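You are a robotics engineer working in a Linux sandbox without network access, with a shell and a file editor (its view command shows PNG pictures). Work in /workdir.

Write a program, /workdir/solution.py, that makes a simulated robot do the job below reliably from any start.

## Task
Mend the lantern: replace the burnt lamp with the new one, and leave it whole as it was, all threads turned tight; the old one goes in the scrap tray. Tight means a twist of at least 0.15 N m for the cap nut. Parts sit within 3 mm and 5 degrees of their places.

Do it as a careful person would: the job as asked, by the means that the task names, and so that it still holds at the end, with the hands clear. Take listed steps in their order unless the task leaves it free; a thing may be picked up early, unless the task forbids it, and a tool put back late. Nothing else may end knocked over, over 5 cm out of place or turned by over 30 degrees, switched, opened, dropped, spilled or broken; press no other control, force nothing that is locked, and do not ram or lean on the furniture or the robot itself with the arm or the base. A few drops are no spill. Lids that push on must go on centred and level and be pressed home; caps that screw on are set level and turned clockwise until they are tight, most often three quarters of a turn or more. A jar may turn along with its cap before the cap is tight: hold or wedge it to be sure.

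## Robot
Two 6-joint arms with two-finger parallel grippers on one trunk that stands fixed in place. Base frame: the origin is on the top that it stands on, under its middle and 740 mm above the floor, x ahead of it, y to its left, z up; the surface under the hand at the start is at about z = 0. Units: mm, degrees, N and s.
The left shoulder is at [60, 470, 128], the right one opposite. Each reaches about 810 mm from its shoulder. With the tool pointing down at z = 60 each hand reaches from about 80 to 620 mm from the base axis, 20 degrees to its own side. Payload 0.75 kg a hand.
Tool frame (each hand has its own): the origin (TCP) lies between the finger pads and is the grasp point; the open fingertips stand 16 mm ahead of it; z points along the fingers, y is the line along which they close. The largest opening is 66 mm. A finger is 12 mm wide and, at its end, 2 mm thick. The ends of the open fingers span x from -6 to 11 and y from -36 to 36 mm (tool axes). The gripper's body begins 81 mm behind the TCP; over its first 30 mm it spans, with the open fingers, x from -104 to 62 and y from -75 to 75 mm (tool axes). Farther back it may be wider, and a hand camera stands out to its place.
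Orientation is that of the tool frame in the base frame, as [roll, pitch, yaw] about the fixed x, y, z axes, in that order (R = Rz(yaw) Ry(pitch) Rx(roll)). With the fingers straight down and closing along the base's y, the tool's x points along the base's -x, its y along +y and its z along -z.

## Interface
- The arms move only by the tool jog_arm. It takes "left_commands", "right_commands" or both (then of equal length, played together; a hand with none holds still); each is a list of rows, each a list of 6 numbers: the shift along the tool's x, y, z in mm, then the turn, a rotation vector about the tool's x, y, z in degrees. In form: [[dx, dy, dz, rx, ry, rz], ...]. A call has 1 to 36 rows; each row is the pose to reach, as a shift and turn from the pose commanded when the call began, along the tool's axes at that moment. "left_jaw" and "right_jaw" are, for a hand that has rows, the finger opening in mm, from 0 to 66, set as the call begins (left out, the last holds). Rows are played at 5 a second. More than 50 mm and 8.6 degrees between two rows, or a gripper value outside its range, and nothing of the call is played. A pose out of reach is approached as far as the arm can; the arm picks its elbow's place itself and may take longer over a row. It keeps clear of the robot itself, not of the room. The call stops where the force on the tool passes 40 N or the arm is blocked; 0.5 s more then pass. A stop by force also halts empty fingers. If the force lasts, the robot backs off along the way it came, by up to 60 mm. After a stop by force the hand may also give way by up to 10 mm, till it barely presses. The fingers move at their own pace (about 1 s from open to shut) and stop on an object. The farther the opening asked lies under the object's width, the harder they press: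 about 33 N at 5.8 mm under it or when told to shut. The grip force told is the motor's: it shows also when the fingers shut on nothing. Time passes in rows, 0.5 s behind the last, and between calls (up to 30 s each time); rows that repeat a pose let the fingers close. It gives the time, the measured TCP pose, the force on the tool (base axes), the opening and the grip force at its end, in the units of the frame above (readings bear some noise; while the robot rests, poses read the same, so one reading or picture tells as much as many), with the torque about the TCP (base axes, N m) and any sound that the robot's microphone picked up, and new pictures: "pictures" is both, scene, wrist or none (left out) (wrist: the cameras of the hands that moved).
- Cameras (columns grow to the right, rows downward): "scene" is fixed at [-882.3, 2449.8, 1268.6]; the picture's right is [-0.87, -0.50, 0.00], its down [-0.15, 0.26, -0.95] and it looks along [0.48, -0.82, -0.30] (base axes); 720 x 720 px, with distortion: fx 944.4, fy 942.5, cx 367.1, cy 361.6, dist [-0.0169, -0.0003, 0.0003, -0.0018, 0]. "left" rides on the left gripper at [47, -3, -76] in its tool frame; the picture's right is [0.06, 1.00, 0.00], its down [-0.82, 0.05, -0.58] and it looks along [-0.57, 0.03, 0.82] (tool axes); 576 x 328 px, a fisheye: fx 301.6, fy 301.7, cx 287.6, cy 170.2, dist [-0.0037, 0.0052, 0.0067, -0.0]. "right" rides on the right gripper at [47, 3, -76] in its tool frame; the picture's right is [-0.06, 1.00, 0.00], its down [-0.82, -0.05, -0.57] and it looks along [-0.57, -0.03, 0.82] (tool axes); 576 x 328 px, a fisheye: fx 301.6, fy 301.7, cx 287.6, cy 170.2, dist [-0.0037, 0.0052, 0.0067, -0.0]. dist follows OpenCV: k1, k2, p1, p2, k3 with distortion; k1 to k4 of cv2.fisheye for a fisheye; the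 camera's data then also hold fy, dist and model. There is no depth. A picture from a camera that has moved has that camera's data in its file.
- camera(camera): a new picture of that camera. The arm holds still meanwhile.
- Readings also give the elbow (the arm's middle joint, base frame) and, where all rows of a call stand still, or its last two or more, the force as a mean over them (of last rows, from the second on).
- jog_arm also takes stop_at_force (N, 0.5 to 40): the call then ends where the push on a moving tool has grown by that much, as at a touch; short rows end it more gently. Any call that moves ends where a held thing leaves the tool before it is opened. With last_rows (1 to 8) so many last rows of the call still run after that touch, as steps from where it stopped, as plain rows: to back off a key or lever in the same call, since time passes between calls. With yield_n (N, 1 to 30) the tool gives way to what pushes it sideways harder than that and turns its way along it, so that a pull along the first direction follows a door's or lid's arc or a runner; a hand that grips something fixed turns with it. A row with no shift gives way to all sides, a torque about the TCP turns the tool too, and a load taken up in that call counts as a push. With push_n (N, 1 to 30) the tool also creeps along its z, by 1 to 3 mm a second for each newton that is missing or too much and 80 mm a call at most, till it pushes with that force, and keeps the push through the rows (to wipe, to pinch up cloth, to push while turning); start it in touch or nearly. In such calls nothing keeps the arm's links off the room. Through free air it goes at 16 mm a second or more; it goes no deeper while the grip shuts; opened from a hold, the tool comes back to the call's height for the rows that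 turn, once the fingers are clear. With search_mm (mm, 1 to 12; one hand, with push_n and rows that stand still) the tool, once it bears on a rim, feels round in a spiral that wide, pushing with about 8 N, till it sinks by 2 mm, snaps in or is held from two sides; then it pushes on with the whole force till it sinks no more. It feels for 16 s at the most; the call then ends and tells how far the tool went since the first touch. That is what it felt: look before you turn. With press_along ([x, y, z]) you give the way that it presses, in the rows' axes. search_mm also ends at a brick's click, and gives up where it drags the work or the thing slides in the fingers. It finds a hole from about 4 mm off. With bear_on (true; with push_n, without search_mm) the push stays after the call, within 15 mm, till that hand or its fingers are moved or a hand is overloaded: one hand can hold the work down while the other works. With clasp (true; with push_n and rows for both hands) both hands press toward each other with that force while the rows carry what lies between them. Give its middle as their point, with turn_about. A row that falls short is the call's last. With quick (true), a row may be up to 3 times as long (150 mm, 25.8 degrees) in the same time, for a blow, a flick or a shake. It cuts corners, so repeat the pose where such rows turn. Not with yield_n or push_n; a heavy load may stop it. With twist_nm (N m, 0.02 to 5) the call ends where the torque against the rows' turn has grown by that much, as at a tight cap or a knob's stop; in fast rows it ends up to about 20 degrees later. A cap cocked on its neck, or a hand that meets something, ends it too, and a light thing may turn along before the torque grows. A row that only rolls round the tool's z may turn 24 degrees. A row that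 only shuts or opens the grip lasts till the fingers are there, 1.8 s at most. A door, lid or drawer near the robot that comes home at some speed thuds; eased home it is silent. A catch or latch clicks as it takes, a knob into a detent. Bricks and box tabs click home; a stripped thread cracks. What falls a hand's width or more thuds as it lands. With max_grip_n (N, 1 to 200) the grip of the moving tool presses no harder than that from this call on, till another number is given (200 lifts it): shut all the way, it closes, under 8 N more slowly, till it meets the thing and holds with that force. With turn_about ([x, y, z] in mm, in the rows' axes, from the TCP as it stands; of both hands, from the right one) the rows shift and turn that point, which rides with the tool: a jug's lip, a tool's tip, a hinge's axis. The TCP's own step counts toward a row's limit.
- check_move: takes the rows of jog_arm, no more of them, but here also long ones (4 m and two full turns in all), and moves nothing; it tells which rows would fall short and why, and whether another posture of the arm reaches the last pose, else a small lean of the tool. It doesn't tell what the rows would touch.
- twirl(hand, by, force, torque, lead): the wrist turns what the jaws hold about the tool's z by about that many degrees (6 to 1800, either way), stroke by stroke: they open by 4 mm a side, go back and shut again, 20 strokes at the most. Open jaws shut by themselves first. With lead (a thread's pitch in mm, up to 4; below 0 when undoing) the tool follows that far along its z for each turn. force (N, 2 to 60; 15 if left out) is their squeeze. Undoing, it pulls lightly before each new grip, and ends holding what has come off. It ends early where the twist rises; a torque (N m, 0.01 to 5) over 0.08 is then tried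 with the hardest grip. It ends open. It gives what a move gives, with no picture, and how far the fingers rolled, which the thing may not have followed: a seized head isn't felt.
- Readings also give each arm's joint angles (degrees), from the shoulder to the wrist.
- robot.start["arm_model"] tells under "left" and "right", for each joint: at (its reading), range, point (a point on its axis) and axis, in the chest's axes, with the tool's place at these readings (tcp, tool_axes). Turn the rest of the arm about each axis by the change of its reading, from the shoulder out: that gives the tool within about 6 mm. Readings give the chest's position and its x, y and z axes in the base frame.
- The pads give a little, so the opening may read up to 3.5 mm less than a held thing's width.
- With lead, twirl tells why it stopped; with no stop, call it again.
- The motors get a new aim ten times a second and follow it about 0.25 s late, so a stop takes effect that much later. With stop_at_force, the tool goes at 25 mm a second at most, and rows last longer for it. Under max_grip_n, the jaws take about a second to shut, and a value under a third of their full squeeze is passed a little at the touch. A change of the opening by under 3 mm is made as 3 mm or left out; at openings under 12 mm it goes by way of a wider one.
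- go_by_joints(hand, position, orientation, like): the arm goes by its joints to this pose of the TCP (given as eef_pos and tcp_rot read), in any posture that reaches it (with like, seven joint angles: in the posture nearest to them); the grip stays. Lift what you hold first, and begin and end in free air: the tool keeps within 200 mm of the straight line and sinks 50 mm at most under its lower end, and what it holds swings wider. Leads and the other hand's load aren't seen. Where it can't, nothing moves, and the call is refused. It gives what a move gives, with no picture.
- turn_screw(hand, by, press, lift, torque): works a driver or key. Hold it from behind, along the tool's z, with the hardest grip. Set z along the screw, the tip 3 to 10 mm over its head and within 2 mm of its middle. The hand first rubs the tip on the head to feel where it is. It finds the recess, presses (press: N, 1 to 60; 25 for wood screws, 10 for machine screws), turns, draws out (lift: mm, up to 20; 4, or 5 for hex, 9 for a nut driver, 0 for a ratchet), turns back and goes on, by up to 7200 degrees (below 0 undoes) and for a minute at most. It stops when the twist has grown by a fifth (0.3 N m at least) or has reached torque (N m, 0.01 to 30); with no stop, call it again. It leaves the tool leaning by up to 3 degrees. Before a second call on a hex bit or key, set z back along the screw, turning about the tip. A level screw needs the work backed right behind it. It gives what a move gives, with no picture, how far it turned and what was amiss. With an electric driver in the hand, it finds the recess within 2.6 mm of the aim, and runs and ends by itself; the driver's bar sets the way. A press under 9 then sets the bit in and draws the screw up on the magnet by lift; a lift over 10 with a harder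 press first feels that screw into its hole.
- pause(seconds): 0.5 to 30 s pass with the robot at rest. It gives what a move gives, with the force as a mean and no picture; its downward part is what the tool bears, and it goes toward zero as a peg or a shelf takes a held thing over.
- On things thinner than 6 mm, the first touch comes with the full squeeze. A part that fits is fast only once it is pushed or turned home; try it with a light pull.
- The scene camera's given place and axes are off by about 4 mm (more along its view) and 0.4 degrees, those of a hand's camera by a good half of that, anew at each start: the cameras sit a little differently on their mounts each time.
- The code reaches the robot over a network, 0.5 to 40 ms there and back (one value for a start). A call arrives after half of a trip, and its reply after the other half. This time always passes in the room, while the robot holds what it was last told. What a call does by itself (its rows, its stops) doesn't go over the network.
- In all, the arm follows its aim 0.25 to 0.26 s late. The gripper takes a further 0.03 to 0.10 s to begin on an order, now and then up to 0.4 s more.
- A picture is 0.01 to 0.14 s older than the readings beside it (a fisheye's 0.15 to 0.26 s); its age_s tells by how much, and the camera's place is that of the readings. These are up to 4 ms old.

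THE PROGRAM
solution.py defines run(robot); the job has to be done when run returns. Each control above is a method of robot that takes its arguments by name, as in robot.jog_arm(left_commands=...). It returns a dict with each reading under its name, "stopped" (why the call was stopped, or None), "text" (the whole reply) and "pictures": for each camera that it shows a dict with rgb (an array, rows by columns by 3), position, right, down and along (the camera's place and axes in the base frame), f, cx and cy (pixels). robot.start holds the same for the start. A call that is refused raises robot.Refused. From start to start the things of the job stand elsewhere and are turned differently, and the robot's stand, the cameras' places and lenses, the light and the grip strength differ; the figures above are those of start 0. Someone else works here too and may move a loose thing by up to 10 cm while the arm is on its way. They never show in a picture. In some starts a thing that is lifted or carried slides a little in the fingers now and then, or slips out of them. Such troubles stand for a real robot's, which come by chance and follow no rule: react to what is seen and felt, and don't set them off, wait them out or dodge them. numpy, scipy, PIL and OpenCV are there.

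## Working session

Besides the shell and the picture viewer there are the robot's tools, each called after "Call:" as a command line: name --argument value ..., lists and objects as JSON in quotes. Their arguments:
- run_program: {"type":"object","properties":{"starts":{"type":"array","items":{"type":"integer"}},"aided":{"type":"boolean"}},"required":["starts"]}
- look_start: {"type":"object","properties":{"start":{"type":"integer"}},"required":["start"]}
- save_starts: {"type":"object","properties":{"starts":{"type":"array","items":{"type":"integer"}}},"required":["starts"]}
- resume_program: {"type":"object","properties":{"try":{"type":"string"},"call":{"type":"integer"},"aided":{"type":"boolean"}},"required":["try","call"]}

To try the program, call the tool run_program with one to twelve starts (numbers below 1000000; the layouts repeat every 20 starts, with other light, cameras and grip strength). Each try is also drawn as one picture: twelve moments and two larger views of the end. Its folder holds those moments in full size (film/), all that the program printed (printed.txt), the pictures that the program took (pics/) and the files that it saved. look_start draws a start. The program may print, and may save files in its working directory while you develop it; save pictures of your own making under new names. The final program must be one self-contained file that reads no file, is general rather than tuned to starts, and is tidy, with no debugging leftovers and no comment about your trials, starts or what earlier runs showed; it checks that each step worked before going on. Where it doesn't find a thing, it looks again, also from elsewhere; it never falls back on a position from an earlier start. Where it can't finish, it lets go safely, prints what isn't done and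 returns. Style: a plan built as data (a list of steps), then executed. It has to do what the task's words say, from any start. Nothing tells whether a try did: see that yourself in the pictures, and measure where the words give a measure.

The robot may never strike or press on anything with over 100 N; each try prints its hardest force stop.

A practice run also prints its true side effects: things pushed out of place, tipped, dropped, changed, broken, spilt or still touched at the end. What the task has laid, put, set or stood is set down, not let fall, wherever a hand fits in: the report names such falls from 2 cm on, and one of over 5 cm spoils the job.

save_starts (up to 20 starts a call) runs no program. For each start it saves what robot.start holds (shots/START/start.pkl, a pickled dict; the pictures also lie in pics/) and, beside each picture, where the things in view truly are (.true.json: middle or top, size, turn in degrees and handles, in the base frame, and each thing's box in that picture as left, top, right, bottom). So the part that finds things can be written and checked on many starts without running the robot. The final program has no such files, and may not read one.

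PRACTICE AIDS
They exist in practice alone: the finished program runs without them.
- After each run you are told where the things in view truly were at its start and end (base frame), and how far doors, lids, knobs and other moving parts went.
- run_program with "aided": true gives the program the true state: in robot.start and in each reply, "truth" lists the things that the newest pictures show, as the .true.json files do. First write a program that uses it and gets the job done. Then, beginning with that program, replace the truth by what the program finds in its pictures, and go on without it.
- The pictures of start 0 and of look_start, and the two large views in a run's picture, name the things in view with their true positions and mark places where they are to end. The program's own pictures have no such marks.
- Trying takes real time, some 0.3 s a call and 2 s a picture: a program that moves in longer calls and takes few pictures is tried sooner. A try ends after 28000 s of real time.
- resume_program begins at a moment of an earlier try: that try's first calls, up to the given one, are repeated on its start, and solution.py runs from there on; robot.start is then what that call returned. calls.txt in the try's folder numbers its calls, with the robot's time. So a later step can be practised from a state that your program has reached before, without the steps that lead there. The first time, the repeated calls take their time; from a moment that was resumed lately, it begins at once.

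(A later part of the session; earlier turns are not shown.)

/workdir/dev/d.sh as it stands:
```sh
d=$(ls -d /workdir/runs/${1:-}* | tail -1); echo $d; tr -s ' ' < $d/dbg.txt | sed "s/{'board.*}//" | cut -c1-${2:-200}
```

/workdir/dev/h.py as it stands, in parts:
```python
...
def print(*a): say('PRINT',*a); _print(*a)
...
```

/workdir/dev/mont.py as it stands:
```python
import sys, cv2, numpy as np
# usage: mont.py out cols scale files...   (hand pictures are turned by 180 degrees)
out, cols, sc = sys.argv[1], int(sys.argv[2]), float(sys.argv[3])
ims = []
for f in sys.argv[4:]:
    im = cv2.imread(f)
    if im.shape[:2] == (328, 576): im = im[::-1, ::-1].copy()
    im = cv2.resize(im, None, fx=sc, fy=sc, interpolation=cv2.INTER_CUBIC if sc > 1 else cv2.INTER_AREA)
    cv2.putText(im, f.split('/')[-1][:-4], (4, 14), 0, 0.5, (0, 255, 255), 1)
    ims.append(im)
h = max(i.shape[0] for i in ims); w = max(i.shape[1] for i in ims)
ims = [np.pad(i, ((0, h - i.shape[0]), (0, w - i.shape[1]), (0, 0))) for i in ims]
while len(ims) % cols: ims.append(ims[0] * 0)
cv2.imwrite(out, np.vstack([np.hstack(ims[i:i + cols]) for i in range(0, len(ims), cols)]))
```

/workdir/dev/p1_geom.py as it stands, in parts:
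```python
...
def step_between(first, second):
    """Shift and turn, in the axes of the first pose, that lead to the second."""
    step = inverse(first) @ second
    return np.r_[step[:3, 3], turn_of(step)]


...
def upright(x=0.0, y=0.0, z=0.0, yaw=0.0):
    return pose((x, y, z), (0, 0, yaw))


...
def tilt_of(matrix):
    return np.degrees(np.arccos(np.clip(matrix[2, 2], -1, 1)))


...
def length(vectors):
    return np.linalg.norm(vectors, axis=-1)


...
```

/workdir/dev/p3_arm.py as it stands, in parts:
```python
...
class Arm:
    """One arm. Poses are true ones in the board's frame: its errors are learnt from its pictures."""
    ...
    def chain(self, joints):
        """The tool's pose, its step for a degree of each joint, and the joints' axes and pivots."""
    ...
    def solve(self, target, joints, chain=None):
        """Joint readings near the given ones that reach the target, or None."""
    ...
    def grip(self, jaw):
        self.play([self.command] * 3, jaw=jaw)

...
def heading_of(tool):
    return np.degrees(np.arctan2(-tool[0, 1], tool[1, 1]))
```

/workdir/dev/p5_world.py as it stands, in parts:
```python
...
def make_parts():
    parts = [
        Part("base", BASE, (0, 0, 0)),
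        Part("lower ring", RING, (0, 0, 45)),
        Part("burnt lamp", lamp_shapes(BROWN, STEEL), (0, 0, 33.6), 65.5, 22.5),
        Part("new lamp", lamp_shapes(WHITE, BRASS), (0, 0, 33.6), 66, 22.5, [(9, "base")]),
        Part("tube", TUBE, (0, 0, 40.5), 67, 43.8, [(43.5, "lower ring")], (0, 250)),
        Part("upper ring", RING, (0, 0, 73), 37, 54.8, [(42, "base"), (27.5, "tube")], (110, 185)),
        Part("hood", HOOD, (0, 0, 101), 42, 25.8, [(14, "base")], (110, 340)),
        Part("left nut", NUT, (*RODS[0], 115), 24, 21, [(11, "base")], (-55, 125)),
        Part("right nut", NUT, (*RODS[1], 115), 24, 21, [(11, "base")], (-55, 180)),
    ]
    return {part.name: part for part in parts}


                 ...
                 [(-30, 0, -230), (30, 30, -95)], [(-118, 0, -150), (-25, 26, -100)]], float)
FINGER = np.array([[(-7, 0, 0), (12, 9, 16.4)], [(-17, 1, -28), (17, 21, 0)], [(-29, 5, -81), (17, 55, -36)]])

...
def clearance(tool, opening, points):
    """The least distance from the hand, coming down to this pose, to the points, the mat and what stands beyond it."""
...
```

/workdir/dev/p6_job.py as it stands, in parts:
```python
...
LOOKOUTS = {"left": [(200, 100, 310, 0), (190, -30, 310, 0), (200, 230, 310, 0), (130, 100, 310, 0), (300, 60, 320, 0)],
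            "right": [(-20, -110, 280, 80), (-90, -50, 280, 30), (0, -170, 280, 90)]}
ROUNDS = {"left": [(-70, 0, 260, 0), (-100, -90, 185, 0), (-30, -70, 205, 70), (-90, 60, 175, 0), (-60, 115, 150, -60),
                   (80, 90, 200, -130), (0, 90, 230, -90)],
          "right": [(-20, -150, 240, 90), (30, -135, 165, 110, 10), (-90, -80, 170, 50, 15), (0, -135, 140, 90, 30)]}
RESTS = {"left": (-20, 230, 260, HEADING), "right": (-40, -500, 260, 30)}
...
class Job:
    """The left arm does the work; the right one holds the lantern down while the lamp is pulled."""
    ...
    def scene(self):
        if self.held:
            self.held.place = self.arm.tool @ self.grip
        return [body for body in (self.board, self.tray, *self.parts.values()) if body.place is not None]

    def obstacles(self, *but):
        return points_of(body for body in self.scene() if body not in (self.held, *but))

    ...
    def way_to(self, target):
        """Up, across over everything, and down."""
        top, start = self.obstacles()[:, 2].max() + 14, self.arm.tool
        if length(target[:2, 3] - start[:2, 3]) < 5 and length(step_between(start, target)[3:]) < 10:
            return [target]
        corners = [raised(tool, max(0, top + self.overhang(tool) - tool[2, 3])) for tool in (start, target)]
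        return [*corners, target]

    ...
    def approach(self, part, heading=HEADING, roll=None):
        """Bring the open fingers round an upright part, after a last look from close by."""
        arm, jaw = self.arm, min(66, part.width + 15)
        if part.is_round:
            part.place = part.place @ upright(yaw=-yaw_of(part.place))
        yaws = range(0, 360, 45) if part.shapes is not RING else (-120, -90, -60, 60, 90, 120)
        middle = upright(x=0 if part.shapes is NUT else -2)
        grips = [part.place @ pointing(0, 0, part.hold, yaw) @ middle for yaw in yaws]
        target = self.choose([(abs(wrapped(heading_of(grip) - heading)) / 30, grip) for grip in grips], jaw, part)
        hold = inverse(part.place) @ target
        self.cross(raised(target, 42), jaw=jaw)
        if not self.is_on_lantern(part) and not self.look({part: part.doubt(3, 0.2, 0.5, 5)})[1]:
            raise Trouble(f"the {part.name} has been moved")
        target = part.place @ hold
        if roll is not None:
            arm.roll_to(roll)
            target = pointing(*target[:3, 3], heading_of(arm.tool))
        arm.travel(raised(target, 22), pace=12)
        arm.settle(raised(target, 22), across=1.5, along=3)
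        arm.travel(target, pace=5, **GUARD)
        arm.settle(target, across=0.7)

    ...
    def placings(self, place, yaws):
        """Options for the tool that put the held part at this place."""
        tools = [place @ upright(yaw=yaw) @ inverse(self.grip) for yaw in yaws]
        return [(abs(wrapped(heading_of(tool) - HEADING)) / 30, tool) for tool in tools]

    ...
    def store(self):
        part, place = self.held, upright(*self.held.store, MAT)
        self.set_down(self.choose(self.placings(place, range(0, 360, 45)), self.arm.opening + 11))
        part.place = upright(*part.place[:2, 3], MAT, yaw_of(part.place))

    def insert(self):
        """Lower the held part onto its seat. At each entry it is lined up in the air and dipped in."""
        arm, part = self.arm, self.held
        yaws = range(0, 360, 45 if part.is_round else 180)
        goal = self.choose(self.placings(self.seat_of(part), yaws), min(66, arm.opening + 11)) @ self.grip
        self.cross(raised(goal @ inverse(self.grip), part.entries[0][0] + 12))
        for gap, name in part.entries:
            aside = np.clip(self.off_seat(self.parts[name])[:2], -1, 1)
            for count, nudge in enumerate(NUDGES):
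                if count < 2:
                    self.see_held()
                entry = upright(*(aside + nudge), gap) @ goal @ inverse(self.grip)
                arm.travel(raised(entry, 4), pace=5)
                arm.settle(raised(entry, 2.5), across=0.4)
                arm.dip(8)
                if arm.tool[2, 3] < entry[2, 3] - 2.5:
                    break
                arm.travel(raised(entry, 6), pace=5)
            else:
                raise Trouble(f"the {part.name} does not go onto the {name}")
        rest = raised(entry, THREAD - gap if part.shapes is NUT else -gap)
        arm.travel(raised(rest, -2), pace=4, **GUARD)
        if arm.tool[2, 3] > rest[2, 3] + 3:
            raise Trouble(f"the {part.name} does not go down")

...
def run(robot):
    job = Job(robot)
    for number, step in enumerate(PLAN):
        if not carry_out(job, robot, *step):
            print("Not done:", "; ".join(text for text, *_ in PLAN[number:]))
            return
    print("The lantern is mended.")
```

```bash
            except s.Refused as e: say('   >> REFUSED',e); raise
            LOG.append((n,kw,{k:v for k,v in res.items() if k not in('pictures','truth')}))
            if res.get('pictures'):
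                s.truth=res.get('truth'); s.pic=(len(LOG),kw.get('camera'),{k:v for k,v in list(res['pictures'].values())[0].items() if k!='rgb'})
                cv2.imwrite('p%04d.png'%len(LOG),list(res['pictures'].values())[0]['rgb'][...,::-1]); LOG[-1][2]['truth']=s.truth
            extra=[l for l in res['text'].split('\n') if not l.startswith(('left_','right_','chest','time_s','left joints allow','right joints allow','taken'))]
            if extra: say('   >>',n,' | '.join(extra)[:300])
            return res
        return f
ORIGIN=[None]
def true_of(robot,body):
    if not robot.truth: return ''
    for t in robot.truth:
        if t['name']=='lantern repair board': ORIGIN[0]=np.array([t['centre'][0]-60,t['centre'][1],0])
    key={'base':'base','lower ring':'ring','upper ring':'ring','left nut':'nut','right nut':'nut','tray':'tray','board':'zz'}.get(body.name,body.name)
    c=[t for t in robot.truth if key in t['name'] and 'centre' in t]
    if not c or ORIGIN[0] is None or body.place is None: return ''
    mid=carry(body.place,(0,0,{'base':70,'ring':19.5,'nut':11.2,'tray':14,'hood':25,'tube':35.5}.get(key,31.5)))
    t=min(c,key=lambda t:length(np.array(t['centre'])-ORIGIN[0]-mid)); return 'TRUE-me %s tilt %s'%((np.array(t['centre'])-ORIGIN[0]-mid).round(1),t['tilt'])
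def state(arm,tag=''):
    r=arm.reply; s=arm.side; say(tag,s[0],'t',r['time_s'],p6(arm.tool),'F',r[s+'_contact_force'],'Tz',r[s+'_torque'][2],'w',r[s+'_grip_width'],r[s+'_finger_force'],'q6 %.0f'%arm.joints[5])
_match=Job.match
def match(self,arm,view,doubts,*a,**k):
    cam=arm.camera_belief()[0]; sc,lesson=_match(self,arm,view,doubts,*a,**k); R=arm.robot
    say('look',len(SHOTS),arm.side[0],step_between(cam,view.place).round(1),' '.join('%s %.2f'%(b.name,s) for b,s in sc.items() if b not in doubts and s>0))
    for b in doubts:
        if sc[b]>.05 or len(doubts)==1: say('     ',b.name,'%.2f'%sc[b],p6(b.place),true_of(R,b))
    SHOTS.append(dict(call=R.pic[0],side=arm.side,pic=R.pic[2],place=view.place,model=cam,mount=arm.mount,opening=arm.opening,truth=R.truth,held=self.held and self.held.name,doubts={b.name:d for b,d in doubts.items()},
        scores={b.name:s for b,s in sc.items()},bodies={b.name:b.place.copy() for b in [self.tray,*self.parts.values()] if b.place is not None}))
    return sc,lesson
Job.match=match
def traced(cls,name,after):
    f=getattr(cls,name,None)
    if f is None: return
    def g(self,*a,**k):
        n=len(LOG); r=f(self,*a,**k); after(self,len(LOG)-n,*a); return r
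    setattr(cls,name,g)
traced(Arm,'settle',lambda s,n,T,*a: n and say('settle',n,step_between(s.tool,T).round(1)))
for _n in ('dip','grip','roll_to','ease_to','travel'): traced(Arm,_n,lambda s,n,*a,_n=_n: state(s,_n))
traced(Job,'see_held',lambda s,n,*a: s.held and say('   grip',p6(s.grip@upright(z=s.held.hold))))
traced(Job,'go_round',lambda s,n,arm: say('errors',arm.errors))
def snapshot(job):
    R=job.arm.robot; job.arm.robot=job.helper.robot=None
    d=dict(arms=[{k:(list(x) if isinstance(x,list) else x) for k,x in vars(a).items() if k!='reply'} for a in (job.arm,job.helper)],parts={b.name:b.place for b in [job.tray,*job.parts.values()]},call=len(LOG),
        rest={k:v for k,v in vars(job).items() if k not in('arm','helper','board','tray','parts','base','held','grip')})
    job.arm.robot=job.helper.robot=R; return copy.deepcopy(d)
def resumed(robot,run,number):
    d=glob.glob(f'/workdir/runs/{run}*')[0]; s=[s for s in pickle.load(open(d+'/states.pkl','rb')) if s['step']==number][0]; LOG.extend(pickle.load(open(d+'/log.pkl','rb'))[:s['call']])
    robot.start=pickle.load(open('/workdir/shots/0/start.pkl','rb')); job=Job(robot)
    for a,v in zip((job.arm,job.helper),s['arms']): vars(a).update(v); a.robot=robot; a.reply=[r for n,k,r in LOG if 'left_eef_pos' in r][-1]
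    for b in [job.tray,*job.parts.values()]: b.place=s['parts'][b.name]
    vars(job).update(s['rest']); return job
def before_step(job,number): pass
def run(robot):
    robot=Spy(robot)
    try:
        job=resumed(robot,*RESUME) if RESUME else Job(robot)
        for number,step in enumerate(PLAN[:UPTO]):
            if RESUME and number<RESUME[1]: continue
            say('=== STEP',number,step[0],'real %.0f cpu %.0f'%(time.time()-_t0,time.process_time())); STATES.append({**snapshot(job),'step':number}); before_step(job,number)
            if not carry_out(job,robot,*step): print('Not done from',number); break
        else: print('done')
        say('=== END real %.0f cpu %.0f'%(time.time()-_t0,time.process_time()))
    except Exception: say(traceback.format_exc()); _print(traceback.format_exc()[-500:])
    finally:
        for n,x in (('log',LOG),('shots',SHOTS),('states',STATES)): pickle.dump(x,open(n+'.pkl','wb'))
E
cat > dev/mk.sh <<'E'
# sh dev/mk.sh ['python lines']  -> practice build with the logging harness;  sh dev/mk.sh final -> the final file
cd /workdir; cat dev/p[1-9]_*.py > solution.py
if [ "$1" != final ]; then cat dev/h.py >> solution.py; echo "$1" >> solution.py; fi
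python3 -c "compile(open('solution.py').read(),'s','exec')"; wc -l solution.py
E
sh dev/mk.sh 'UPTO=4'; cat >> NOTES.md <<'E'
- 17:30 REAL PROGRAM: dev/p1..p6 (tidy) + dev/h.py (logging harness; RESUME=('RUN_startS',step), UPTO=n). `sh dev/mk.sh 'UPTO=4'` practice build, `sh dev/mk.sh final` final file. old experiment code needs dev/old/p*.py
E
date
```

```text
1436 solution.py
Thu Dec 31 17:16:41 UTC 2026
```

Call:
run_program --starts '[0]' --aided true

```text
start 0: the program ran to its end; ended at 60 s after 38 calls; force stops 0; side effects: none; picture: runs/021_start0/film.png
truly, at the start (base frame, mm): louvre ring middle [290.0, 110.0, 65.0], turned -90.0 degrees; louvre ring middle [290.0, 110.0, 93.0], turned -90.0 degrees; lantern hood middle [290.0, 110.0, 126.0], turned -90.0 degrees; new lamp middle [235.0, -15.0, 51.0], turned -90.0 degrees; cap nut middle [290.0, 158.0, 126.0], turned -90.0 degrees; cap nut middle [290.0, 62.0, 126.0], turned -90.0 degrees; scrap tray top [148.0, -47.0, 13.0], turned 82.0 degrees; lantern base middle [290.0, 110.0, 70.0], turned -90.0 degrees; lantern repair board middle [350.0, 110.0, 13.0], turned -90.0 degrees; scrap tray middle [146.0, -47.0, 23.0], turned 82.0 degrees; lantern leaflet middle [624.0, 51.0, 133.0], turned -89.0 degrees
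truly, at the end (base frame, mm): louvre ring middle [290.0, 110.0, 65.0], turned -90.0 degrees; louvre ring middle [290.0, 110.0, 93.0], turned -90.0 degrees; lantern hood middle [290.0, 110.0, 126.0], turned -90.0 degrees; new lamp middle [235.0, -15.0, 51.0], turned -90.0 degrees; cap nut middle [290.0, 158.0, 126.0], turned -90.0 degrees; cap nut middle [290.0, 62.0, 126.0], turned -90.0 degrees; scrap tray top [148.0, -47.0, 13.0], turned 82.0 degrees; lantern base middle [290.0, 110.0, 70.0], turned -90.0 degrees; lantern repair board middle [350.0, 110.0, 13.0], turned -90.0 degrees
show it to the right hand: a place is out of the arm's reach
show it to the right hand: a place is out of the arm's reach
show it to the right hand: a place is out of the arm's reach
Not done from 2
```

```bash
cd /workdir; sh dev/d.sh 021 220; wc -l dev/p*.py; ls runs/021_start0 runs/021_start0/pics | head -50 | tr '\n' ' '
```

```text
/workdir/runs/021_start0
#0 === STEP 0 make room for the left hand real 0 cpu 1
#1 travel r t 3.6 [ 248.4 -421.8 279.3 -0.2 -1. 0.1] F [-2.0, -0.4, 0.5] Tz -0.02 w 66.1 0.2 q6 13
#1 === STEP 1 find the lantern real 2 cpu 1
#2 travel l t 5.9 [199.5 99.4 307.2 -0. -0.5 -0. ] F [0.4, -0.1, -0.9] Tz -0.06 w 66.1 0.2 q6 69
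#4 look 0 l [12.6 4.1 7.2 0.4 -2.8 -0. ] board 0.71 base 0.97 lower ring 0.06 hood 0.93 left nut 0.96 right nut 0.92
#5 travel l t 10.0 [-69.7 -0.9 258.3 -0.1 -0.4 0. ] F [3.2, -7.6, 3.5] Tz 0.04 w 66.1 0.0 q6 63
#7 look 1 l [-1.3 0.4 0.5 -0.1 -0. -0. ] board 0.70 base 0.89 hood 0.98 left nut 0.94 right nut 0.90
#8 travel l t 14.0 [-99.6 -90.8 187.4 -0.3 0.1 0. ] F [0.5, -3.3, 4.0] Tz -0.02 w 66.1 0.0 q6 71
#10 look 2 l [ 0.4 0.2 -0.2 0. 0. -0. ] board 0.73 base 0.87 lower ring 0.45 hood 1.00 right nut 1.00
#11 travel l t 19.7 [-29.9 -69.8 203. -0.1 -0.5 69.9] F [-1.6, 3.2, -2.5] Tz -0.02 w 66.1 0.1 q6 132
#13 look 3 l [-0.1 -0.1 -0.8 0. 0.1 -0. ] board 0.87 base 0.97 lower ring 0.34 hood 0.95 left nut 0.90 right nut 0.95
#14 travel l t 25.8 [-89.9 59.8 174.7 -0.1 -0.1 0.1] F [2.5, -3.5, 1.9] Tz 0.02 w 66.1 0.1 q6 62
#16 look 4 l [ 0.1 -0.3 -0.4 0. -0.1 0.2] board 0.70 base 0.68 lower ring 0.63 upper ring 0.03 hood 0.99 left nut 0.90
#17 travel l t 31.8 [-60.7 114.2 149.8 -0. 0.1 -60.1] F [0.5, 0.1, -2.3] Tz -0.02 w 66.1 0.0 q6 -8
#19 look 5 l [ 0. 0.5 -0.2 0.1 0. 0. ] board 0.78 base 0.76 lower ring 0.53 upper ring 0.33 hood 0.94 left nut 0.99 right nut 0.87
#20 travel l t 37.9 [ 79. 90.4 199.5 0.4 0. -130.1] F [-7.2, 6.2, -4.0] Tz 0.01 w 66.1 0.0 q6 -92
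#22 look 6 l [ 0.2 0.1 0.2 -0.1 -0. -0. ] board 0.75 base 0.24 hood 0.72 left nut 0.86 right nut 0.89
#23 travel l t 42.7 [ 0.6 88.7 228.2 0.1 0. -90.3] F [3.3, -3.3, 1.1] Tz 0.0 w 66.1 0.0 q6 -44
#25 look 7 l [-0.1 0. 0. -0. 0. 0.1] board 0.77 base 0.57 lower ring 0.04 hood 0.87 left nut 0.87 right nut 1.00
#26 travel l t 46.9 [-20.2 231.4 259.9 -0. 0.4 -89.8] F [0.5, 1.2, 0.3] Tz 0.02 w 66.1 0.0 q6 -62
#26 errors [28.65 24.91 -0.39 0.09 -0.02 -3.2 0. -0.11 0.54 1.08 -2.69 1.93 2.41 -0.02 -6.62 0.04 0.07 -0.21 0.01 -0.17 0. ]
#26 === STEP 2 show it to the right hand real 55 cpu 10
#26 PRINT show it to the right hand: a place is out of the arm's reach
#27 ease_to l t 48.0 [-20.9 230.5 259.6 0.1 0.6 -89.8] F [2.4, -0.6, 3.2] Tz 0.03 w 66.1 0.1 q6 -61
#28 ease_to l t 49.1 [-20.8 230.8 259.5 0.2 0.6 -89.8] F [1.8, -1.1, 2.4] Tz -0.01 w 66.1 0.0 q6 -62
#29 grip l t 50.2 [-20.8 230.7 259.4 0.2 0.6 -89.8] F [1.7, -0.9, 2.9] Tz 0.0 w 66.1 0.0 q6 -62
#30 travel l t 51.3 [-20.9 230.7 259.3 0.2 0.6 -89.8] F [0.4, -0.5, 2.2] Tz 0.0 w 66.1 0.0 q6 -61
#30 PRINT show it to the right hand: a place is out of the arm's reach
#31 ease_to l t 52.5 [-20.9 230.7 259.2 0.2 0.6 -89.8] F [2.0, 0.3, 2.3] Tz 0.01 w 66.1 0.3 q6 -61
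#32 ease_to l t 53.6 [-20.9 230.7 259.2 0.2 0.6 -89.8] F [1.5, 0.1, 2.6] Tz 0.01 w 66.1 0.2 q6 -61
#33 grip l t 54.7 [-21. 230.6 259.1 0.2 0.6 -89.8] F [1.6, -0.8, 1.4] Tz 0.0 w 66.1 0.1 q6 -61
#34 travel l t 55.8 [-21. 230.6 259.1 0.2 0.6 -89.8] F [0.4, -1.7, 1.6] Tz 0.01 w 66.1 0.1 q6 -61
#34 PRINT show it to the right hand: a place is out of the arm's reach
#35 ease_to l t 56.9 [-21. 230.7 259.2 0.2 0.6 -89.8] F [2.2, -0.2, 2.0] Tz -0.02 w 66.1 0.1 q6 -61
#36 ease_to l t 58.0 [-21. 230.7 259.2 0.2 0.6 -89.8] F [1.5, -0.9, 0.7] Tz 0.0 w 66.1 0.0 q6 -61
#37 grip l t 59.1 [-21.1 230.7 259.2 0.2 0.6 -89.8] F [1.3, -0.9, 0.1] Tz 0.0 w 66.1 0.1 q6 -61
#38 travel l t 60.2 [-21.1 230.7 259.1 0.2 0.7 -89.8] F [1.4, -1.4, 1.2] Tz 0.02 w 66.1 0.2 q6 -62
#38 PRINT Not done from 2
#38 === END real 65 cpu 10
  184 dev/p1_geom.py
  140 dev/p2_view.py
  297 dev/p3_arm.py
   70 dev/p4_eye.py
  110 dev/p5_world.py
  554 dev/p6_job.py
 1355 total
runs/021_start0: calls.txt dbg.txt film film.png log.pkl p0004.png p0007.png p0010.png p0013.png p0016.png p0019.png p0022.png p0025.png pics printed.txt shots.pkl solution.py states.pkl  runs/021_start0/pics: 000_left.json 000_left.png 000_right.json 000_right.png 000_scene.json 000_scene.png 005_left.json 005_left.png 008_left.json 008_left.png 012_left.json 012_left.png 016_left.json 016_left.png 020_left.json 020_left.png 024_left.json 024_left.png 028_left.json 028_left.png 032_left.json 032_left.png 
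```

```bash
cd /workdir && python3 - <<'E'
p='dev/p6_job.py'; s=open(p).read()
s=s.replace('"right": [(-20, -110, 280, 80), (-90, -50, 280, 30), (0, -170, 280, 90)]}','"right": [(-40, -150, 260, 70, 15), (-110, -110, 260, 40, 15), (0, -210, 260, 90, 15)]}')
s=s.replace('"right": [(-20, -150, 240, 90), (30,','"right": [(-20, -160, 225, 90, 5), (30,')
open(p,'w').write(s)
E
cat > dev/dry.py <<'E'
# kinematic dry run: no pictures, no physics. catches coding and reach errors
import glob,pickle,sys,time
exec(''.join(open(f).read() for f in sorted(glob.glob('/workdir/dev/p[1-9]_*.py'))))
np.set_printoptions(precision=1,suppress=True,linewidth=200)
class R:
    class Refused(Exception): pass
for start,L,tray in ((0,(290,110),(-142,-157,10,-8)),(3,(290,60),(-25,-260,14,0)),(3,(290,60),(-25,-355,14,0)),(1,(290,110),(30,-175,14,0))):
    R.start=pickle.load(open(f'/workdir/shots/{start}/start.pkl','rb')); N=[0,0.,0]; J=[None]; rolled=[0]
    def play(self,cs,jaw=None,**o):
        last=self.chain(self.command)[0]
        for c in cs:
            T=self.chain(c)[0]; d=step_between(last,T); last=T
            assert length(d[:3])<50 and (length(d[3:])<8.6 or (length(d[:5])<.3 and abs(d[5])<24)),d
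        rolled[0]+=max(0,self.command[5]-cs[-1][5])*(self.opening<22)
        self.joints=self.command=cs[-1]; self.reply=dict(self.reply,text='pop snap',left_torque=[0,0,.05+max(0,rolled[0]-2150)*.01]); N[0]+=1; N[1]+=.5+.2*len(cs)
        if jaw is not None: self.reply[self.side+'_grip_width']=jaw or 13
        return self.reply
    Arm.play=play
    def picture(s): N[2]+=1; return R.start['pictures'][s.side]
    Arm.picture=picture; sight_fingers=lambda *a:0; Arm.learn=lambda s,*a:s.sightings.append(0)
    Arm.settle=lambda s,T,**k: play(s,[s.solve(T,s.joints)])
    def match(self,arm,view,doubts,sure=(),reaches=0): J[0]=self; self.scene(); return {b:1 for b in [*doubts,*sure]},(0,0)
    Job.match=match
    def close_on(self,part): self.arm.grip(part.width)
    Job.close_on=close_on
    if not hasattr(Job,'_i'):
        Job._i=Job.insert; Job._c=Job.choose
    def insert(self): rolled[0]=0; self._i()
    def choose(self,o,op,*but): T=self._c(o,op,*but); out.append('%.0f/%.0f/%.0f'%(heading_of(T),180-tilt_of(T),clearance(T,op,self.obstacles(*but)))); return T
    Job.insert=insert; Job.choose=choose; out=[]
    lantern_guesses=lambda v:[upright(*L) if J[0] is None else np.eye(4)]; tray_guesses=lambda v:[upright(*tray)]
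    t=time.time(); run(R); print(start,N,round(time.time()-t),' '.join(out))
E
python3 dev/dry.py 2>&1 | tail -40
```

```text
lay the burnt lamp in the scrap tray: the hand has no room there
lay the burnt lamp in the scrap tray: the hand has no room there
lay the burnt lamp in the scrap tray: the hand has no room there
Not done: lay the burnt lamp in the scrap tray; put the new lamp in; put the tube back; put the upper ring back; put the hood back; screw the left nut tight; screw the right nut tight; take the hand clear
0 [219, 464.30000000000007, 46] 5 -90/0/8 156/0/15 -90/0/8 -76/0/24 -90/0/15 -90/0/47 -90/0/11 -90/0/47 -90/0/7 -90/0/51
lay the burnt lamp in the scrap tray: the hand has no room there
lay the burnt lamp in the scrap tray: the hand has no room there
lay the burnt lamp in the scrap tray: the hand has no room there
Not done: lay the burnt lamp in the scrap tray; put the new lamp in; put the tube back; put the upper ring back; put the hood back; screw the left nut tight; screw the right nut tight; take the hand clear
3 [219, 475.10000000000014, 46] 5 -90/0/8 152/0/15 -90/0/8 -78/0/23 -90/0/15 -90/0/47 -90/0/11 -90/0/47 -90/0/7 -90/0/51
lay the burnt lamp in the scrap tray: the hand has no room there
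lay the burnt lamp in the scrap tray: the hand has no room there
lay the burnt lamp in the scrap tray: the hand has no room there
Not done: lay the burnt lamp in the scrap tray; put the new lamp in; put the tube back; put the upper ring back; put the hood back; screw the left nut tight; screw the right nut tight; take the hand clear
3 [219, 475.10000000000014, 46] 5 -90/0/8 152/0/15 -90/0/8 -78/0/23 -90/0/15 -90/0/47 -90/0/11 -90/0/47 -90/0/7 -90/0/51
lay the burnt lamp in the scrap tray: the hand has no room there
lay the burnt lamp in the scrap tray: the hand has no room there
lay the burnt lamp in the scrap tray: the hand has no room there
Not done: lay the burnt lamp in the scrap tray; put the new lamp in; put the tube back; put the upper ring back; put the hood back; screw the left nut tight; screw the right nut tight; take the hand clear
1 [219, 467.7000000000001, 46] 5 -90/0/8 156/0/15 -90/0/8 -76/0/24 -90/0/15 -90/0/47 -90/0/11 -90/0/47 -90/0/7 -90/0/51
```

```bash
cd /workdir && python3 - <<'E'
p='dev/p5_world.py'; s=open(p).read()
s=s.replace("FINGER = np.array([[(-7, 0, 0), (12, 9, 16.4)], [(-17, 1, -28), (17, 21, 0)], [(-29, 5, -81), (17, 55, -36)]])",
"""FINGER = np.array([[(-2, 0, 14), (9, 3, 16.4)], [(-7, 0, 0), (12, 9, 12)], [(-17, 1, -28), (17, 21, 0)],
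                   [(-29, 5, -81), (17, 55, -36)]])""")
s=s.replace("(-55, 125))","(-55, 140))").replace("(-55, 180))","(-55, 195))").replace("(0, 250))","(0, 265))")
open(p,'w').write(s)
p='dev/p6_job.py'; s=open(p).read()
s=s.replace("min(66, part.width + 15)","min(66, part.width + 11)").replace("self.placings(place, range(0, 360, 45))","self.placings(place, range(0, 360, 15))").replace("range(0, 360, 45 if part.is_round else 180)","range(0, 360, 15 if part.is_round else 180)")
open(p,'w').write(s)
E
python3 dev/dry.py 2>&1 | tail -40
```

```text
lay the burnt lamp in the scrap tray: the hand has no room there
lay the burnt lamp in the scrap tray: the hand has no room there
lay the burnt lamp in the scrap tray: the hand has no room there
Not done: lay the burnt lamp in the scrap tray; put the new lamp in; put the tube back; put the upper ring back; put the hood back; screw the left nut tight; screw the right nut tight; take the hand clear
0 [219, 456.3000000000001, 46] 4 -90/0/8 -84/0/17 -90/0/12 -91/0/27 -90/0/15 -90/0/47 -90/0/11 -90/0/47 -90/0/7 -90/0/54
lay the burnt lamp in the scrap tray: the hand has no room there
lay the burnt lamp in the scrap tray: the hand has no room there
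lay the burnt lamp in the scrap tray: the hand has no room there
Not done: lay the burnt lamp in the scrap tray; put the new lamp in; put the tube back; put the upper ring back; put the hood back; screw the left nut tight; screw the right nut tight; take the hand clear
3 [219, 466.90000000000015, 46] 5 -90/0/8 -88/0/21 -90/0/12 -93/0/26 -90/0/15 -90/0/47 -90/0/11 -90/0/47 -90/0/7 -90/0/54
lay the burnt lamp in the scrap tray: the hand has no room there
lay the burnt lamp in the scrap tray: the hand has no room there
lay the burnt lamp in the scrap tray: the hand has no room there
Not done: lay the burnt lamp in the scrap tray; put the new lamp in; put the tube back; put the upper ring back; put the hood back; screw the left nut tight; screw the right nut tight; take the hand clear
3 [219, 466.90000000000015, 46] 5 -90/0/8 -88/0/21 -90/0/12 -93/0/26 -90/0/15 -90/0/47 -90/0/11 -90/0/47 -90/0/7 -90/0/54
lay the burnt lamp in the scrap tray: the hand has no room there
lay the burnt lamp in the scrap tray: the hand has no room there
lay the burnt lamp in the scrap tray: the hand has no room there
Not done: lay the burnt lamp in the scrap tray; put the new lamp in; put the tube back; put the upper ring back; put the hood back; screw the left nut tight; screw the right nut tight; take the hand clear
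1 [219, 459.90000000000015, 46] 5 -90/0/8 -84/0/17 -90/0/12 -91/0/27 -90/0/15 -90/0/47 -90/0/11 -90/0/47 -90/0/7 -90/0/54
```

```bash
cd /workdir && sed 's/t=time.time(); run(R)/job=Job(R)\n    for st in PLAN:\n        try: st[1](job,*st[2:])\n        except Trouble:\n            import traceback; traceback.print_exc(limit=-4); T=pointing(0,0,99,45)@upright(x=-2)\n            for b in job.scene(): print(b.name,round(clearance(T,33.5,points_of([b])),1))\n            print(job.arm.reaches(*job.way_to(T))); sys.exit()\n    t=0/' dev/dry.py > tmp/dry2.py && python3 tmp/dry2.py 2>&1 | cut -c1-150 | tail -30
```

```text
Traceback (most recent call last):
  File "<string>", line 1201, in pull_out
  File "<string>", line 1017, in approach
  File "/workdir/tmp/dry2.py", line 29, in choose
    def choose(self,o,op,*but): T=self._c(o,op,*but); out.append('%.0f/%.0f/%.0f'%(heading_of(T),180-tilt_of(T),clearance(T,op,self.obstacles(*but))))
                                  ~~~~~~~^^^^^^^^^^^
  File "<string>", line 992, in choose
Trouble: the hand has no room there
board 73.5
tray 129.5
base 9.0
lower ring 2.0
burnt lamp 5.5
new lamp 103.2
tube 129.5
upper ring 129.5
hood 129.5
left nut 115.8
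right nut 129.5
True
```

```bash
cd /workdir && python3 - <<'E'
p='dev/p5_world.py'; s=open(p).read()
s=s.replace("""FINGER = np.array([[(-2, 0, 14), (9, 3, 16.4)], [(-7, 0, 0), (12, 9, 12)], [(-17, 1, -28), (17, 21, 0)],
                   [(-29, 5, -81), (17, 55, -36)]])""","FINGER = np.array([[(-7, 0, 0), (12, 9, 11)], [(-17, 1, -28), (17, 21, 0)], [(-29, 5, -81), (17, 55, -36)]], float)")
open(p,'w').write(s)
p='dev/p6_job.py'; s=open(p).read()
s=s.replace(".max() + 14, self.arm.tool",".max() + 18, self.arm.tool")
open(p,'w').write(s)
E
python3 dev/dry.py 2>&1 | cut -c1-300| tail -20; sh dev/mk.sh 'UPTO=4'
```

```text
Not done: put the new lamp in; put the tube back; put the upper ring back; put the hood back; screw the left nut tight; screw the right nut tight; take the hand clear
0 [227, 460.90000000000003, 50] 5 -90/0/13 -84/0/17 -90/0/13 -91/0/27 -90/0/20 -90/0/47 -90/0/11 -90/0/47 -90/0/13 -90/0/55 45/0/4 -75/50/12 -90/0/36 -90/0/5
put the new lamp in: the hand has no room there
getting clear: a place is out of the arm's reach
put the new lamp in: the hand has no room there
getting clear: a place is out of the arm's reach
put the new lamp in: a place is out of the arm's reach
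getting clear: a place is out of the arm's reach
Not done: put the new lamp in; put the tube back; put the upper ring back; put the hood back; screw the left nut tight; screw the right nut tight; take the hand clear
3 [221, 479.0999999999999, 50] 8 -90/0/13 -88/0/21 -90/0/13 -93/0/26 -90/0/20 -90/0/47 -90/0/11 -90/0/47 -90/0/13 -90/0/55 45/0/4 -60/50/12 135/0/19 135/0/24 135/0/39
lay the burnt lamp in the scrap tray: the hand has no room there
lay the burnt lamp in the scrap tray: the hand has no room there
lay the burnt lamp in the scrap tray: the hand has no room there
Not done: lay the burnt lamp in the scrap tray; put the new lamp in; put the tube back; put the upper ring back; put the hood back; screw the left nut tight; screw the right nut tight; take the hand clear
3 [243, 525.8999999999999, 49] 14 -90/0/13 -88/0/21 -90/0/13 -93/0/26 -90/0/20 -90/0/47 -90/0/11 -90/0/47 -90/0/13 -90/0/55 45/0/4 45/0/12 45/0/26
put the new lamp in: the new lamp does not sit right
put the new lamp in: the hand has no room there
put the new lamp in: the hand has no room there
Not done: put the new lamp in; put the tube back; put the upper ring back; put the hood back; screw the left nut tight; screw the right nut tight; take the hand clear
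1 [227, 461.90000000000003, 50] 5 -90/0/13 -84/0/17 -90/0/13 -91/0/27 -90/0/20 -90/0/47 -90/0/11 -90/0/47 -90/0/13 -90/0/55 45/0/4 -60/40/22 -90/0/33 -90/0/5
1436 solution.py
```

Call:
run_program --starts '[0,1,3,6]' --aided true

```text
start 0: the program ran to its end; ended at 89 s after 48 calls; force stops 0; side effects: none; picture: runs/022_start0/film.png
truly, at the start (base frame, mm): louvre ring middle [290.0, 110.0, 65.0], turned -90.0 degrees; louvre ring middle [290.0, 110.0, 93.0], turned -90.0 degrees; lantern hood middle [290.0, 110.0, 126.0], turned -90.0 degrees; new lamp middle [235.0, -15.0, 51.0], turned -90.0 degrees; cap nut middle [290.0, 158.0, 126.0], turned -90.0 degrees; cap nut middle [290.0, 62.0, 126.0], turned -90.0 degrees; scrap tray top [148.0, -47.0, 13.0], turned 82.0 degrees; lantern base middle [290.0, 110.0, 70.0], turned -90.0 degrees; lantern repair board middle [350.0, 110.0, 13.0], turned -90.0 degrees; scrap tray middle [146.0, -47.0, 23.0], turned 82.0 degrees; lantern leaflet middle [624.0, 51.0, 133.0], turned -89.0 degrees
truly, at the end (base frame, mm): louvre ring middle [290.0, 110.0, 65.0], turned -90.0 degrees; louvre ring middle [290.0, 110.0, 93.0], turned -90.0 degrees; lantern hood middle [290.0, 110.0, 126.0], turned -90.0 degrees; new lamp middle [235.0, -15.0, 51.0], turned -90.0 degrees; cap nut middle [290.0, 158.0, 126.0], turned -90.0 degrees; cap nut middle [290.0, 62.0, 126.0], turned -90.0 degrees; scrap tray top [148.0, -47.0, 13.0], turned 82.0 degrees; lantern base middle [290.0, 110.0, 70.0], turned -90.0 degrees; scrap tray middle [146.0, -47.0, 23.0], turned 82.0 degrees; lantern repair board middle [350.0, 110.0, 13.0], turned -90.0 degrees; lantern leaflet middle [624.0, 51.0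, 133.0], turned -89.0 degrees
done

start 1: the program ran to its end; ended at 86 s after 45 calls; force stops 0; side effects: none; picture: runs/022_start1/film.png
truly, at the start (base frame, mm): louvre ring middle [290.0, 110.0, 65.0], turned -90.0 degrees; louvre ring middle [290.0, 110.0, 93.0], turned -90.0 degrees; lantern hood middle [290.0, 110.0, 126.0], turned -90.0 degrees; new lamp middle [235.0, -15.0, 51.0], turned -90.0 degrees; cap nut middle [290.0, 158.0, 126.0], turned -90.0 degrees; cap nut middle [290.0, 62.0, 126.0], turned -90.0 degrees; scrap tray top [221.0, -114.0, 18.0], turned 80.0 degrees; scrap tray middle [221.0, -114.0, 28.0], turned 80.0 degrees; lantern base middle [290.0, 110.0, 70.0], turned -90.0 degrees; lantern repair board middle [350.0, 110.0, 13.0], turned -90.0 degrees; lantern leaflet middle [620.0, 110.0, 133.0], turned -90.0 degrees
truly, at the end (base frame, mm): louvre ring middle [290.0, 110.0, 65.0], turned -90.0 degrees; louvre ring middle [290.0, 110.0, 93.0], turned -90.0 degrees; lantern hood middle [290.0, 110.0, 126.0], turned -90.0 degrees; new lamp middle [235.0, -15.0, 51.0], turned -90.0 degrees; cap nut middle [290.0, 158.0, 126.0], turned -90.0 degrees; cap nut middle [290.0, 62.0, 126.0], turned -90.0 degrees; scrap tray top [221.0, -114.0, 18.0], turned 80.0 degrees; lantern base middle [290.0, 110.0, 70.0], turned -90.0 degrees; scrap tray middle [221.0, -114.0, 28.0], turned 80.0 degrees; lantern repair board middle [350.0, 110.0, 13.0], turned -90.0 degrees; lantern leaflet middle [620.0, 110.0, 133.0], turned -90.0 degrees
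done

start 3: the program ran to its end; ended at 11 s after 10 calls; force stops 0; side effects: none; picture: runs/022_start3/film.png
truly, at the start (base frame, mm): louvre ring middle [290.0, 60.0, 65.0], turned -90.0 degrees; louvre ring middle [290.0, 60.0, 93.0], turned -90.0 degrees; lantern hood middle [290.0, 60.0, 126.0], turned -90.0 degrees; new lamp middle [235.0, -65.0, 51.0], turned -90.0 degrees; cap nut middle [290.0, 108.0, 126.0], turned -90.0 degrees; cap nut middle [290.0, 12.0, 126.0], turned -90.0 degrees; scrap tray top [265.0, -200.0, 18.0], turned -90.0 degrees; lantern base middle [290.0, 60.0, 70.0], turned -90.0 degrees; scrap tray middle [265.0, -200.0, 28.0], turned -90.0 degrees; lantern repair board middle [350.0, 60.0, 13.0], turned -90.0 degrees; lantern leaflet middle [620.0, 60.0, 133.0], turned -90.0 degrees
truly, at the end (base frame, mm): louvre ring middle [290.0, 60.0, 65.0], turned -90.0 degrees; louvre ring middle [290.0, 60.0, 93.0], turned -90.0 degrees; lantern hood middle [290.0, 60.0, 126.0], turned -90.0 degrees; new lamp middle [235.0, -65.0, 51.0], turned -90.0 degrees; cap nut middle [290.0, 108.0, 126.0], turned -90.0 degrees; cap nut middle [290.0, 12.0, 126.0], turned -90.0 degrees; scrap tray top [265.0, -200.0, 18.0], turned -90.0 degrees; lantern base middle [290.0, 60.0, 70.0], turned -90.0 degrees; lantern repair board middle [350.0, 60.0, 13.0], turned -90.0 degrees; scrap tray middle [265.0, -200.0, 28.0], turned -90.0 degrees
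find the lantern: a place is out of the arm's reach
find the lantern: a place is out of the arm's reach
find the lantern: a place is out of the arm's reach
Not done from 1

start 6: the program ran to its end; ended at 86 s after 45 calls; force stops 0; side effects: none; picture: runs/022_start6/film.png
truly, at the start (base frame, mm): louvre ring middle [290.0, 110.0, 65.0], turned -90.0 degrees; louvre ring middle [290.0, 110.0, 93.0], turned -90.0 degrees; lantern hood middle [290.0, 110.0, 126.0], turned -90.0 degrees; new lamp middle [235.0, -15.0, 51.0], turned -90.0 degrees; cap nut middle [290.0, 158.0, 126.0], turned -90.0 degrees; cap nut middle [290.0, 62.0, 126.0], turned -90.0 degrees; scrap tray top [265.0, -150.0, 18.0], turned -90.0 degrees; lantern base middle [290.0, 110.0, 70.0], turned -90.0 degrees; lantern repair board middle [350.0, 110.0, 13.0], turned -90.0 degrees; scrap tray middle [265.0, -150.0, 28.0], turned -90.0 degrees; lantern leaflet middle [620.0, 110.0, 133.0], turned -90.0 degrees
truly, at the end (base frame, mm): louvre ring middle [290.0, 110.0, 65.0], turned -90.0 degrees; louvre ring middle [290.0, 110.0, 93.0], turned -90.0 degrees; lantern hood middle [290.0, 110.0, 126.0], turned -90.0 degrees; new lamp middle [235.0, -15.0, 51.0], turned -90.0 degrees; cap nut middle [290.0, 158.0, 126.0], turned -90.0 degrees; cap nut middle [290.0, 62.0, 126.0], turned -90.0 degrees; scrap tray top [265.0, -150.0, 18.0], turned -90.0 degrees; lantern base middle [290.0, 110.0, 70.0], turned -90.0 degrees; scrap tray middle [265.0, -150.0, 28.0], turned -90.0 degrees; lantern repair board middle [350.0, 110.0, 13.0], turned -90.0 degrees; lantern leaflet middle [620.0, 110.0, 133.0], turned -90.0 degrees
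done
```

```bash
cd /workdir; for d in runs/022*; do echo $d; grep -h "look [0-9]* r\|look [01] l\|tray\|PRINT\|END\|errors" $d/dbg.txt | tr -s ' ' | cut -c1-170; done
```

```text
runs/022_start0
#4 look 0 l [12.6 4.1 7.2 0.4 -2.8 -0. ] board 0.71 base 0.97 lower ring 0.06 hood 0.93 left nut 0.96 right nut 0.92
#7 look 1 l [-1.3 0.4 0.4 -0.1 0. 0. ] board 0.70 base 0.88 hood 0.99 left nut 0.95 right nut 0.90
#26 errors [28.53 24.45 -0.54 -0.03 -0.07 -3.16 0. -0.02 0.54 1.08 -2.67 1.9 2.4 0.03 -6.62 0.07 0.08 -0.2 0.02 -0.17 0. ]
#32 look 8 r [19. -5.6 3.1 -1.6 -3.8 -3.2] board 0.74 base 0.97 hood 1.00 left nut 0.97 right nut 0.99
#35 look 9 r [ 0.3 -1.6 -1.1 -0.3 0.1 -0.2] board 0.88 base 0.87 lower ring 0.41 upper ring 0.30 hood 0.98 left nut 0.97 right nut 0.97
#38 look 10 r [ 0.4 0.3 -0. 0.1 0. -0. ] board 0.82 base 0.77 lower ring 0.68 upper ring 0.51 hood 0.89 left nut 0.93 right nut 0.95
#41 look 11 r [-0.3 -0.6 -0.7 0. 0. 0. ] board 0.73 base 0.79 upper ring 0.43 hood 0.69 left nut 0.99 right nut 0.96
#44 look 12 r [ 0.5 -0.6 -0.8 0.1 -0.1 -0. ] board 0.67 base 0.63 lower ring 0.59 upper ring 0.93 hood 0.84 right nut 0.95
#45 errors [-26.48 18.03 0.71 -0.3 0.14 -0.49 -0. 0.08 0.58 -4.72 0.88 -0.87 1.67 -0.15 -4.08 0.01 0.01 0.23 -0. -0.15 0.02]
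#45 === STEP 3 find the scrap tray real 86 cpu 16
#48 tray 0.56 [-139.7 -157.2 8.1 -5. -0.2 -8.1] TRUE-me [-3.1 0.2 0.9] tilt 8
#48 PRINT done
#48 === END real 90 cpu 17
runs/022_start1
#4 look 0 l [ -9.4 -10.1 -0.4 -2. 1.9 0.7] board 0.62 base 0.88 hood 0.96 left nut 0.93 right nut 0.90
#7 look 1 l [ 0.3 -0.1 -0.1 -0. 0.1 0. ] board 0.61 base 0.88 hood 0.98 left nut 0.95 right nut 0.91
#26 errors [-15.54 -15.36 0.35 -0.15 -0.12 0.67 -0. 0.05 0.88 -2.46 0.58 -0.88 0.2 1.18 4.47 -0.23 -0.06 -0.32 0.02 -0.17 0. ]
#29 look 8 r [ 5.2 -13.2 -5.5 -2.8 -0.8 -3.1] board 0.77 base 0.97 lower ring 0.62 upper ring 0.14 hood 0.93 left nut 0.98 right nut 0.90
#32 look 9 r [-0.3 0.9 0. 0.1 -0.1 0. ] board 0.87 base 0.91 lower ring 0.35 upper ring 0.19 hood 0.94 left nut 0.97 right nut 0.95
#35 look 10 r [ 0.3 -0.2 0.6 0.1 0.1 0. ] board 0.76 base 0.75 lower ring 0.75 upper ring 0.39 hood 0.86 left nut 0.92 right nut 0.95
#38 look 11 r [ 0.1 0.1 0.4 -0. -0.1 0.1] board 0.80 base 0.87 upper ring 0.28 hood 0.58 left nut 0.98 right nut 0.96
#41 look 12 r [ 0.8 -0.5 -0.5 0. 0. -0. ] board 0.69 base 0.72 lower ring 0.54 upper ring 0.92 hood 0.82 right nut 0.98
#42 errors [ -3.7 -20.88 -1.05 0.07 0.17 2.44 0. 0.11 0.39 -3.28 -3.48 0.74 -0.5 1.12 -1.07 -0.16 0.11 0.03 0.02 -0.15 0.02]
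#42 === STEP 3 find the scrap tray real 82 cpu 16
#45 tray 0.60 [ -68.5 -224.1 11.9 -0.3 -1.6 -10.1] TRUE-me [-0.4 0.5 2.1] tilt 0
#45 PRINT done
#45 === END real 87 cpu 16
runs/022_start3
#4 PRINT find the lantern: a place is out of the arm's reach
#7 PRINT find the lantern: a place is out of the arm's reach
#10 PRINT find the lantern: a place is out of the arm's reach
#10 PRINT Not done from 1
#10 === END real 10 cpu 1
runs/022_start6
#4 look 0 l [-11.6 -5. 2.5 -1.3 2.3 0.7] board 0.70 base 0.96 hood 0.97 left nut 0.95 right nut 0.92
#7 look 1 l [ 0.3 -0.2 0.3 -0. -0. -0. ] board 0.67 base 0.95 hood 0.98 left nut 0.91 right nut 0.87
#26 errors [ -8.55 -17.03 0.35 0.07 -0.14 0.74 -0. -0.01 0.71 -2.01 1.13 -0.44 0.37 0.24 0.34 0.07 -0.26 -0.27 0.01 -0.15 0. ]
#29 look 8 r [14.7 0.2 8.8 -0.3 -2. -4.4] board 0.77 base 0.94 lower ring 0.67 upper ring 0.10 hood 0.95 left nut 0.99 right nut 0.90
#32 look 9 r [-0.3 0.1 -0.4 -0.1 0.1 0.1] board 0.91 base 0.86 lower ring 0.37 upper ring 0.19 hood 0.98 left nut 0.97 right nut 0.94
#35 look 10 r [-0.1 0.1 -0.2 0.1 -0. -0. ] board 0.78 base 0.73 lower ring 0.71 upper ring 0.50 hood 0.88 left nut 0.84 right nut 0.96
#38 look 11 r [-0. -0.1 -0.1 -0. -0. 0. ] board 0.84 base 0.77 upper ring 0.28 hood 0.58 left nut 0.99 right nut 0.98
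#41 look 12 r [ 0.7 -0.7 -1. 0.1 -0.2 -0.1] board 0.72 base 0.70 lower ring 0.66 upper ring 0.85 hood 0.83 right nut 0.99
#42 errors [-10.27 8. 1.41 -0.24 -0.18 1.49 0. 0.07 1. -4.37 -1.69 -0.33 -0.83 0.21 0.85 0.04 0.06 -0.05 0. -0.16 0. ]
#42 === STEP 3 find the scrap tray real 82 cpu 16
#45 tray 0.66 [ -24.9 -260.6 11.8 0.1 -1.2 -0.4] TRUE-me [-0.1 0.9 2.2] tilt 0
#45 PRINT done
#45 === END real 86 cpu 16
```

```bash
cd /workdir && python3 dev/mont.py tmp/a.png 2 1 runs/022_start3/p0004.png runs/022_start0/p0004.png runs/022_start0/p0029.png runs/022_start0/p0048.png; sed 's/t=time.time(); run(R)/job=Job(R)\n    for st in PLAN:\n        try: st[1](job,*st[2:])\n        except Trouble as e:\n            import traceback; print([f.name for f in traceback.extract_tb(e.__traceback__)],e,job.arm.tool[:3,3],job.arm.joints,job.parts["new lamp"].place[:3,3]); break\n    t=0/' dev/dry.py > tmp/dry2.py && python3 tmp/dry2.py 2>&1 | cut -c1-250 | tail -30; python3 -c "
import pickle;print(pickle.load(open('shots/0/start.pkl','rb'))['arm_model']['left']['range'])"
```

```text
['<module>', 'put_on'] the new lamp does not sit right [  0.  20. 165.] [ 56.   10.7  89.1  -0.   81.  -34.1] [-2.1  3.3 25.5]
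0 [211, 442.09999999999974, 46] 1798739079 -90/0/13 -84/0/17 -90/0/13 -91/0/27 -90/0/20 -90/0/47 -90/0/11 -90/0/47 -90/0/13 -90/0/55 45/0/4 -75/50/12 -90/0/36 -90/0/5
['<module>', 'put_on', 'insert', 'insert', 'choose', 'choose'] the hand has no room there [ -56.4 -123.6  104.3] [  72.    47.8   39.4   -0.    93.5 -153.1] [ -55.  -125.    38.3]
3 [201, 436.2999999999997, 44] 1798739085 -90/0/13 -88/0/21 -90/0/13 -93/0/26 -90/0/20 -90/0/47 -90/0/11 -90/0/47 -90/0/13 -90/0/55 45/0/4 -60/50/12 135/0/19
['<module>', 'scrap', 'choose', 'choose'] the hand has no room there [  1.4   1.4 124.1] [ 60.5  23.6  77.7  -0.   79.4 105.4] [ -55.  -125.    19.3]
3 [187, 399.2999999999997, 39] 1798739090 -90/0/13 -88/0/21 -90/0/13 -93/0/26 -90/0/20 -90/0/47 -90/0/11 -90/0/47 -90/0/13 -90/0/55 45/0/4
['<module>', 'put_on'] the new lamp does not sit right [  0.  20. 165.] [ 55.9  10.7  89.   -0.1  81.  -34.1] [-2.1  3.4 25.5]
1 [211, 443.09999999999974, 46] 1798739095 -90/0/13 -84/0/17 -90/0/13 -91/0/27 -90/0/20 -90/0/47 -90/0/11 -90/0/47 -90/0/13 -90/0/55 45/0/4 -60/40/22 -90/0/33 -90/0/5
[[-175.0, 175.0], [-104.0, 70.0], [0.0, 0.0], [2.0, 178.0], [-175.0, 175.0], [-105.0, 126.0], [-175.0, 175.0]]
```

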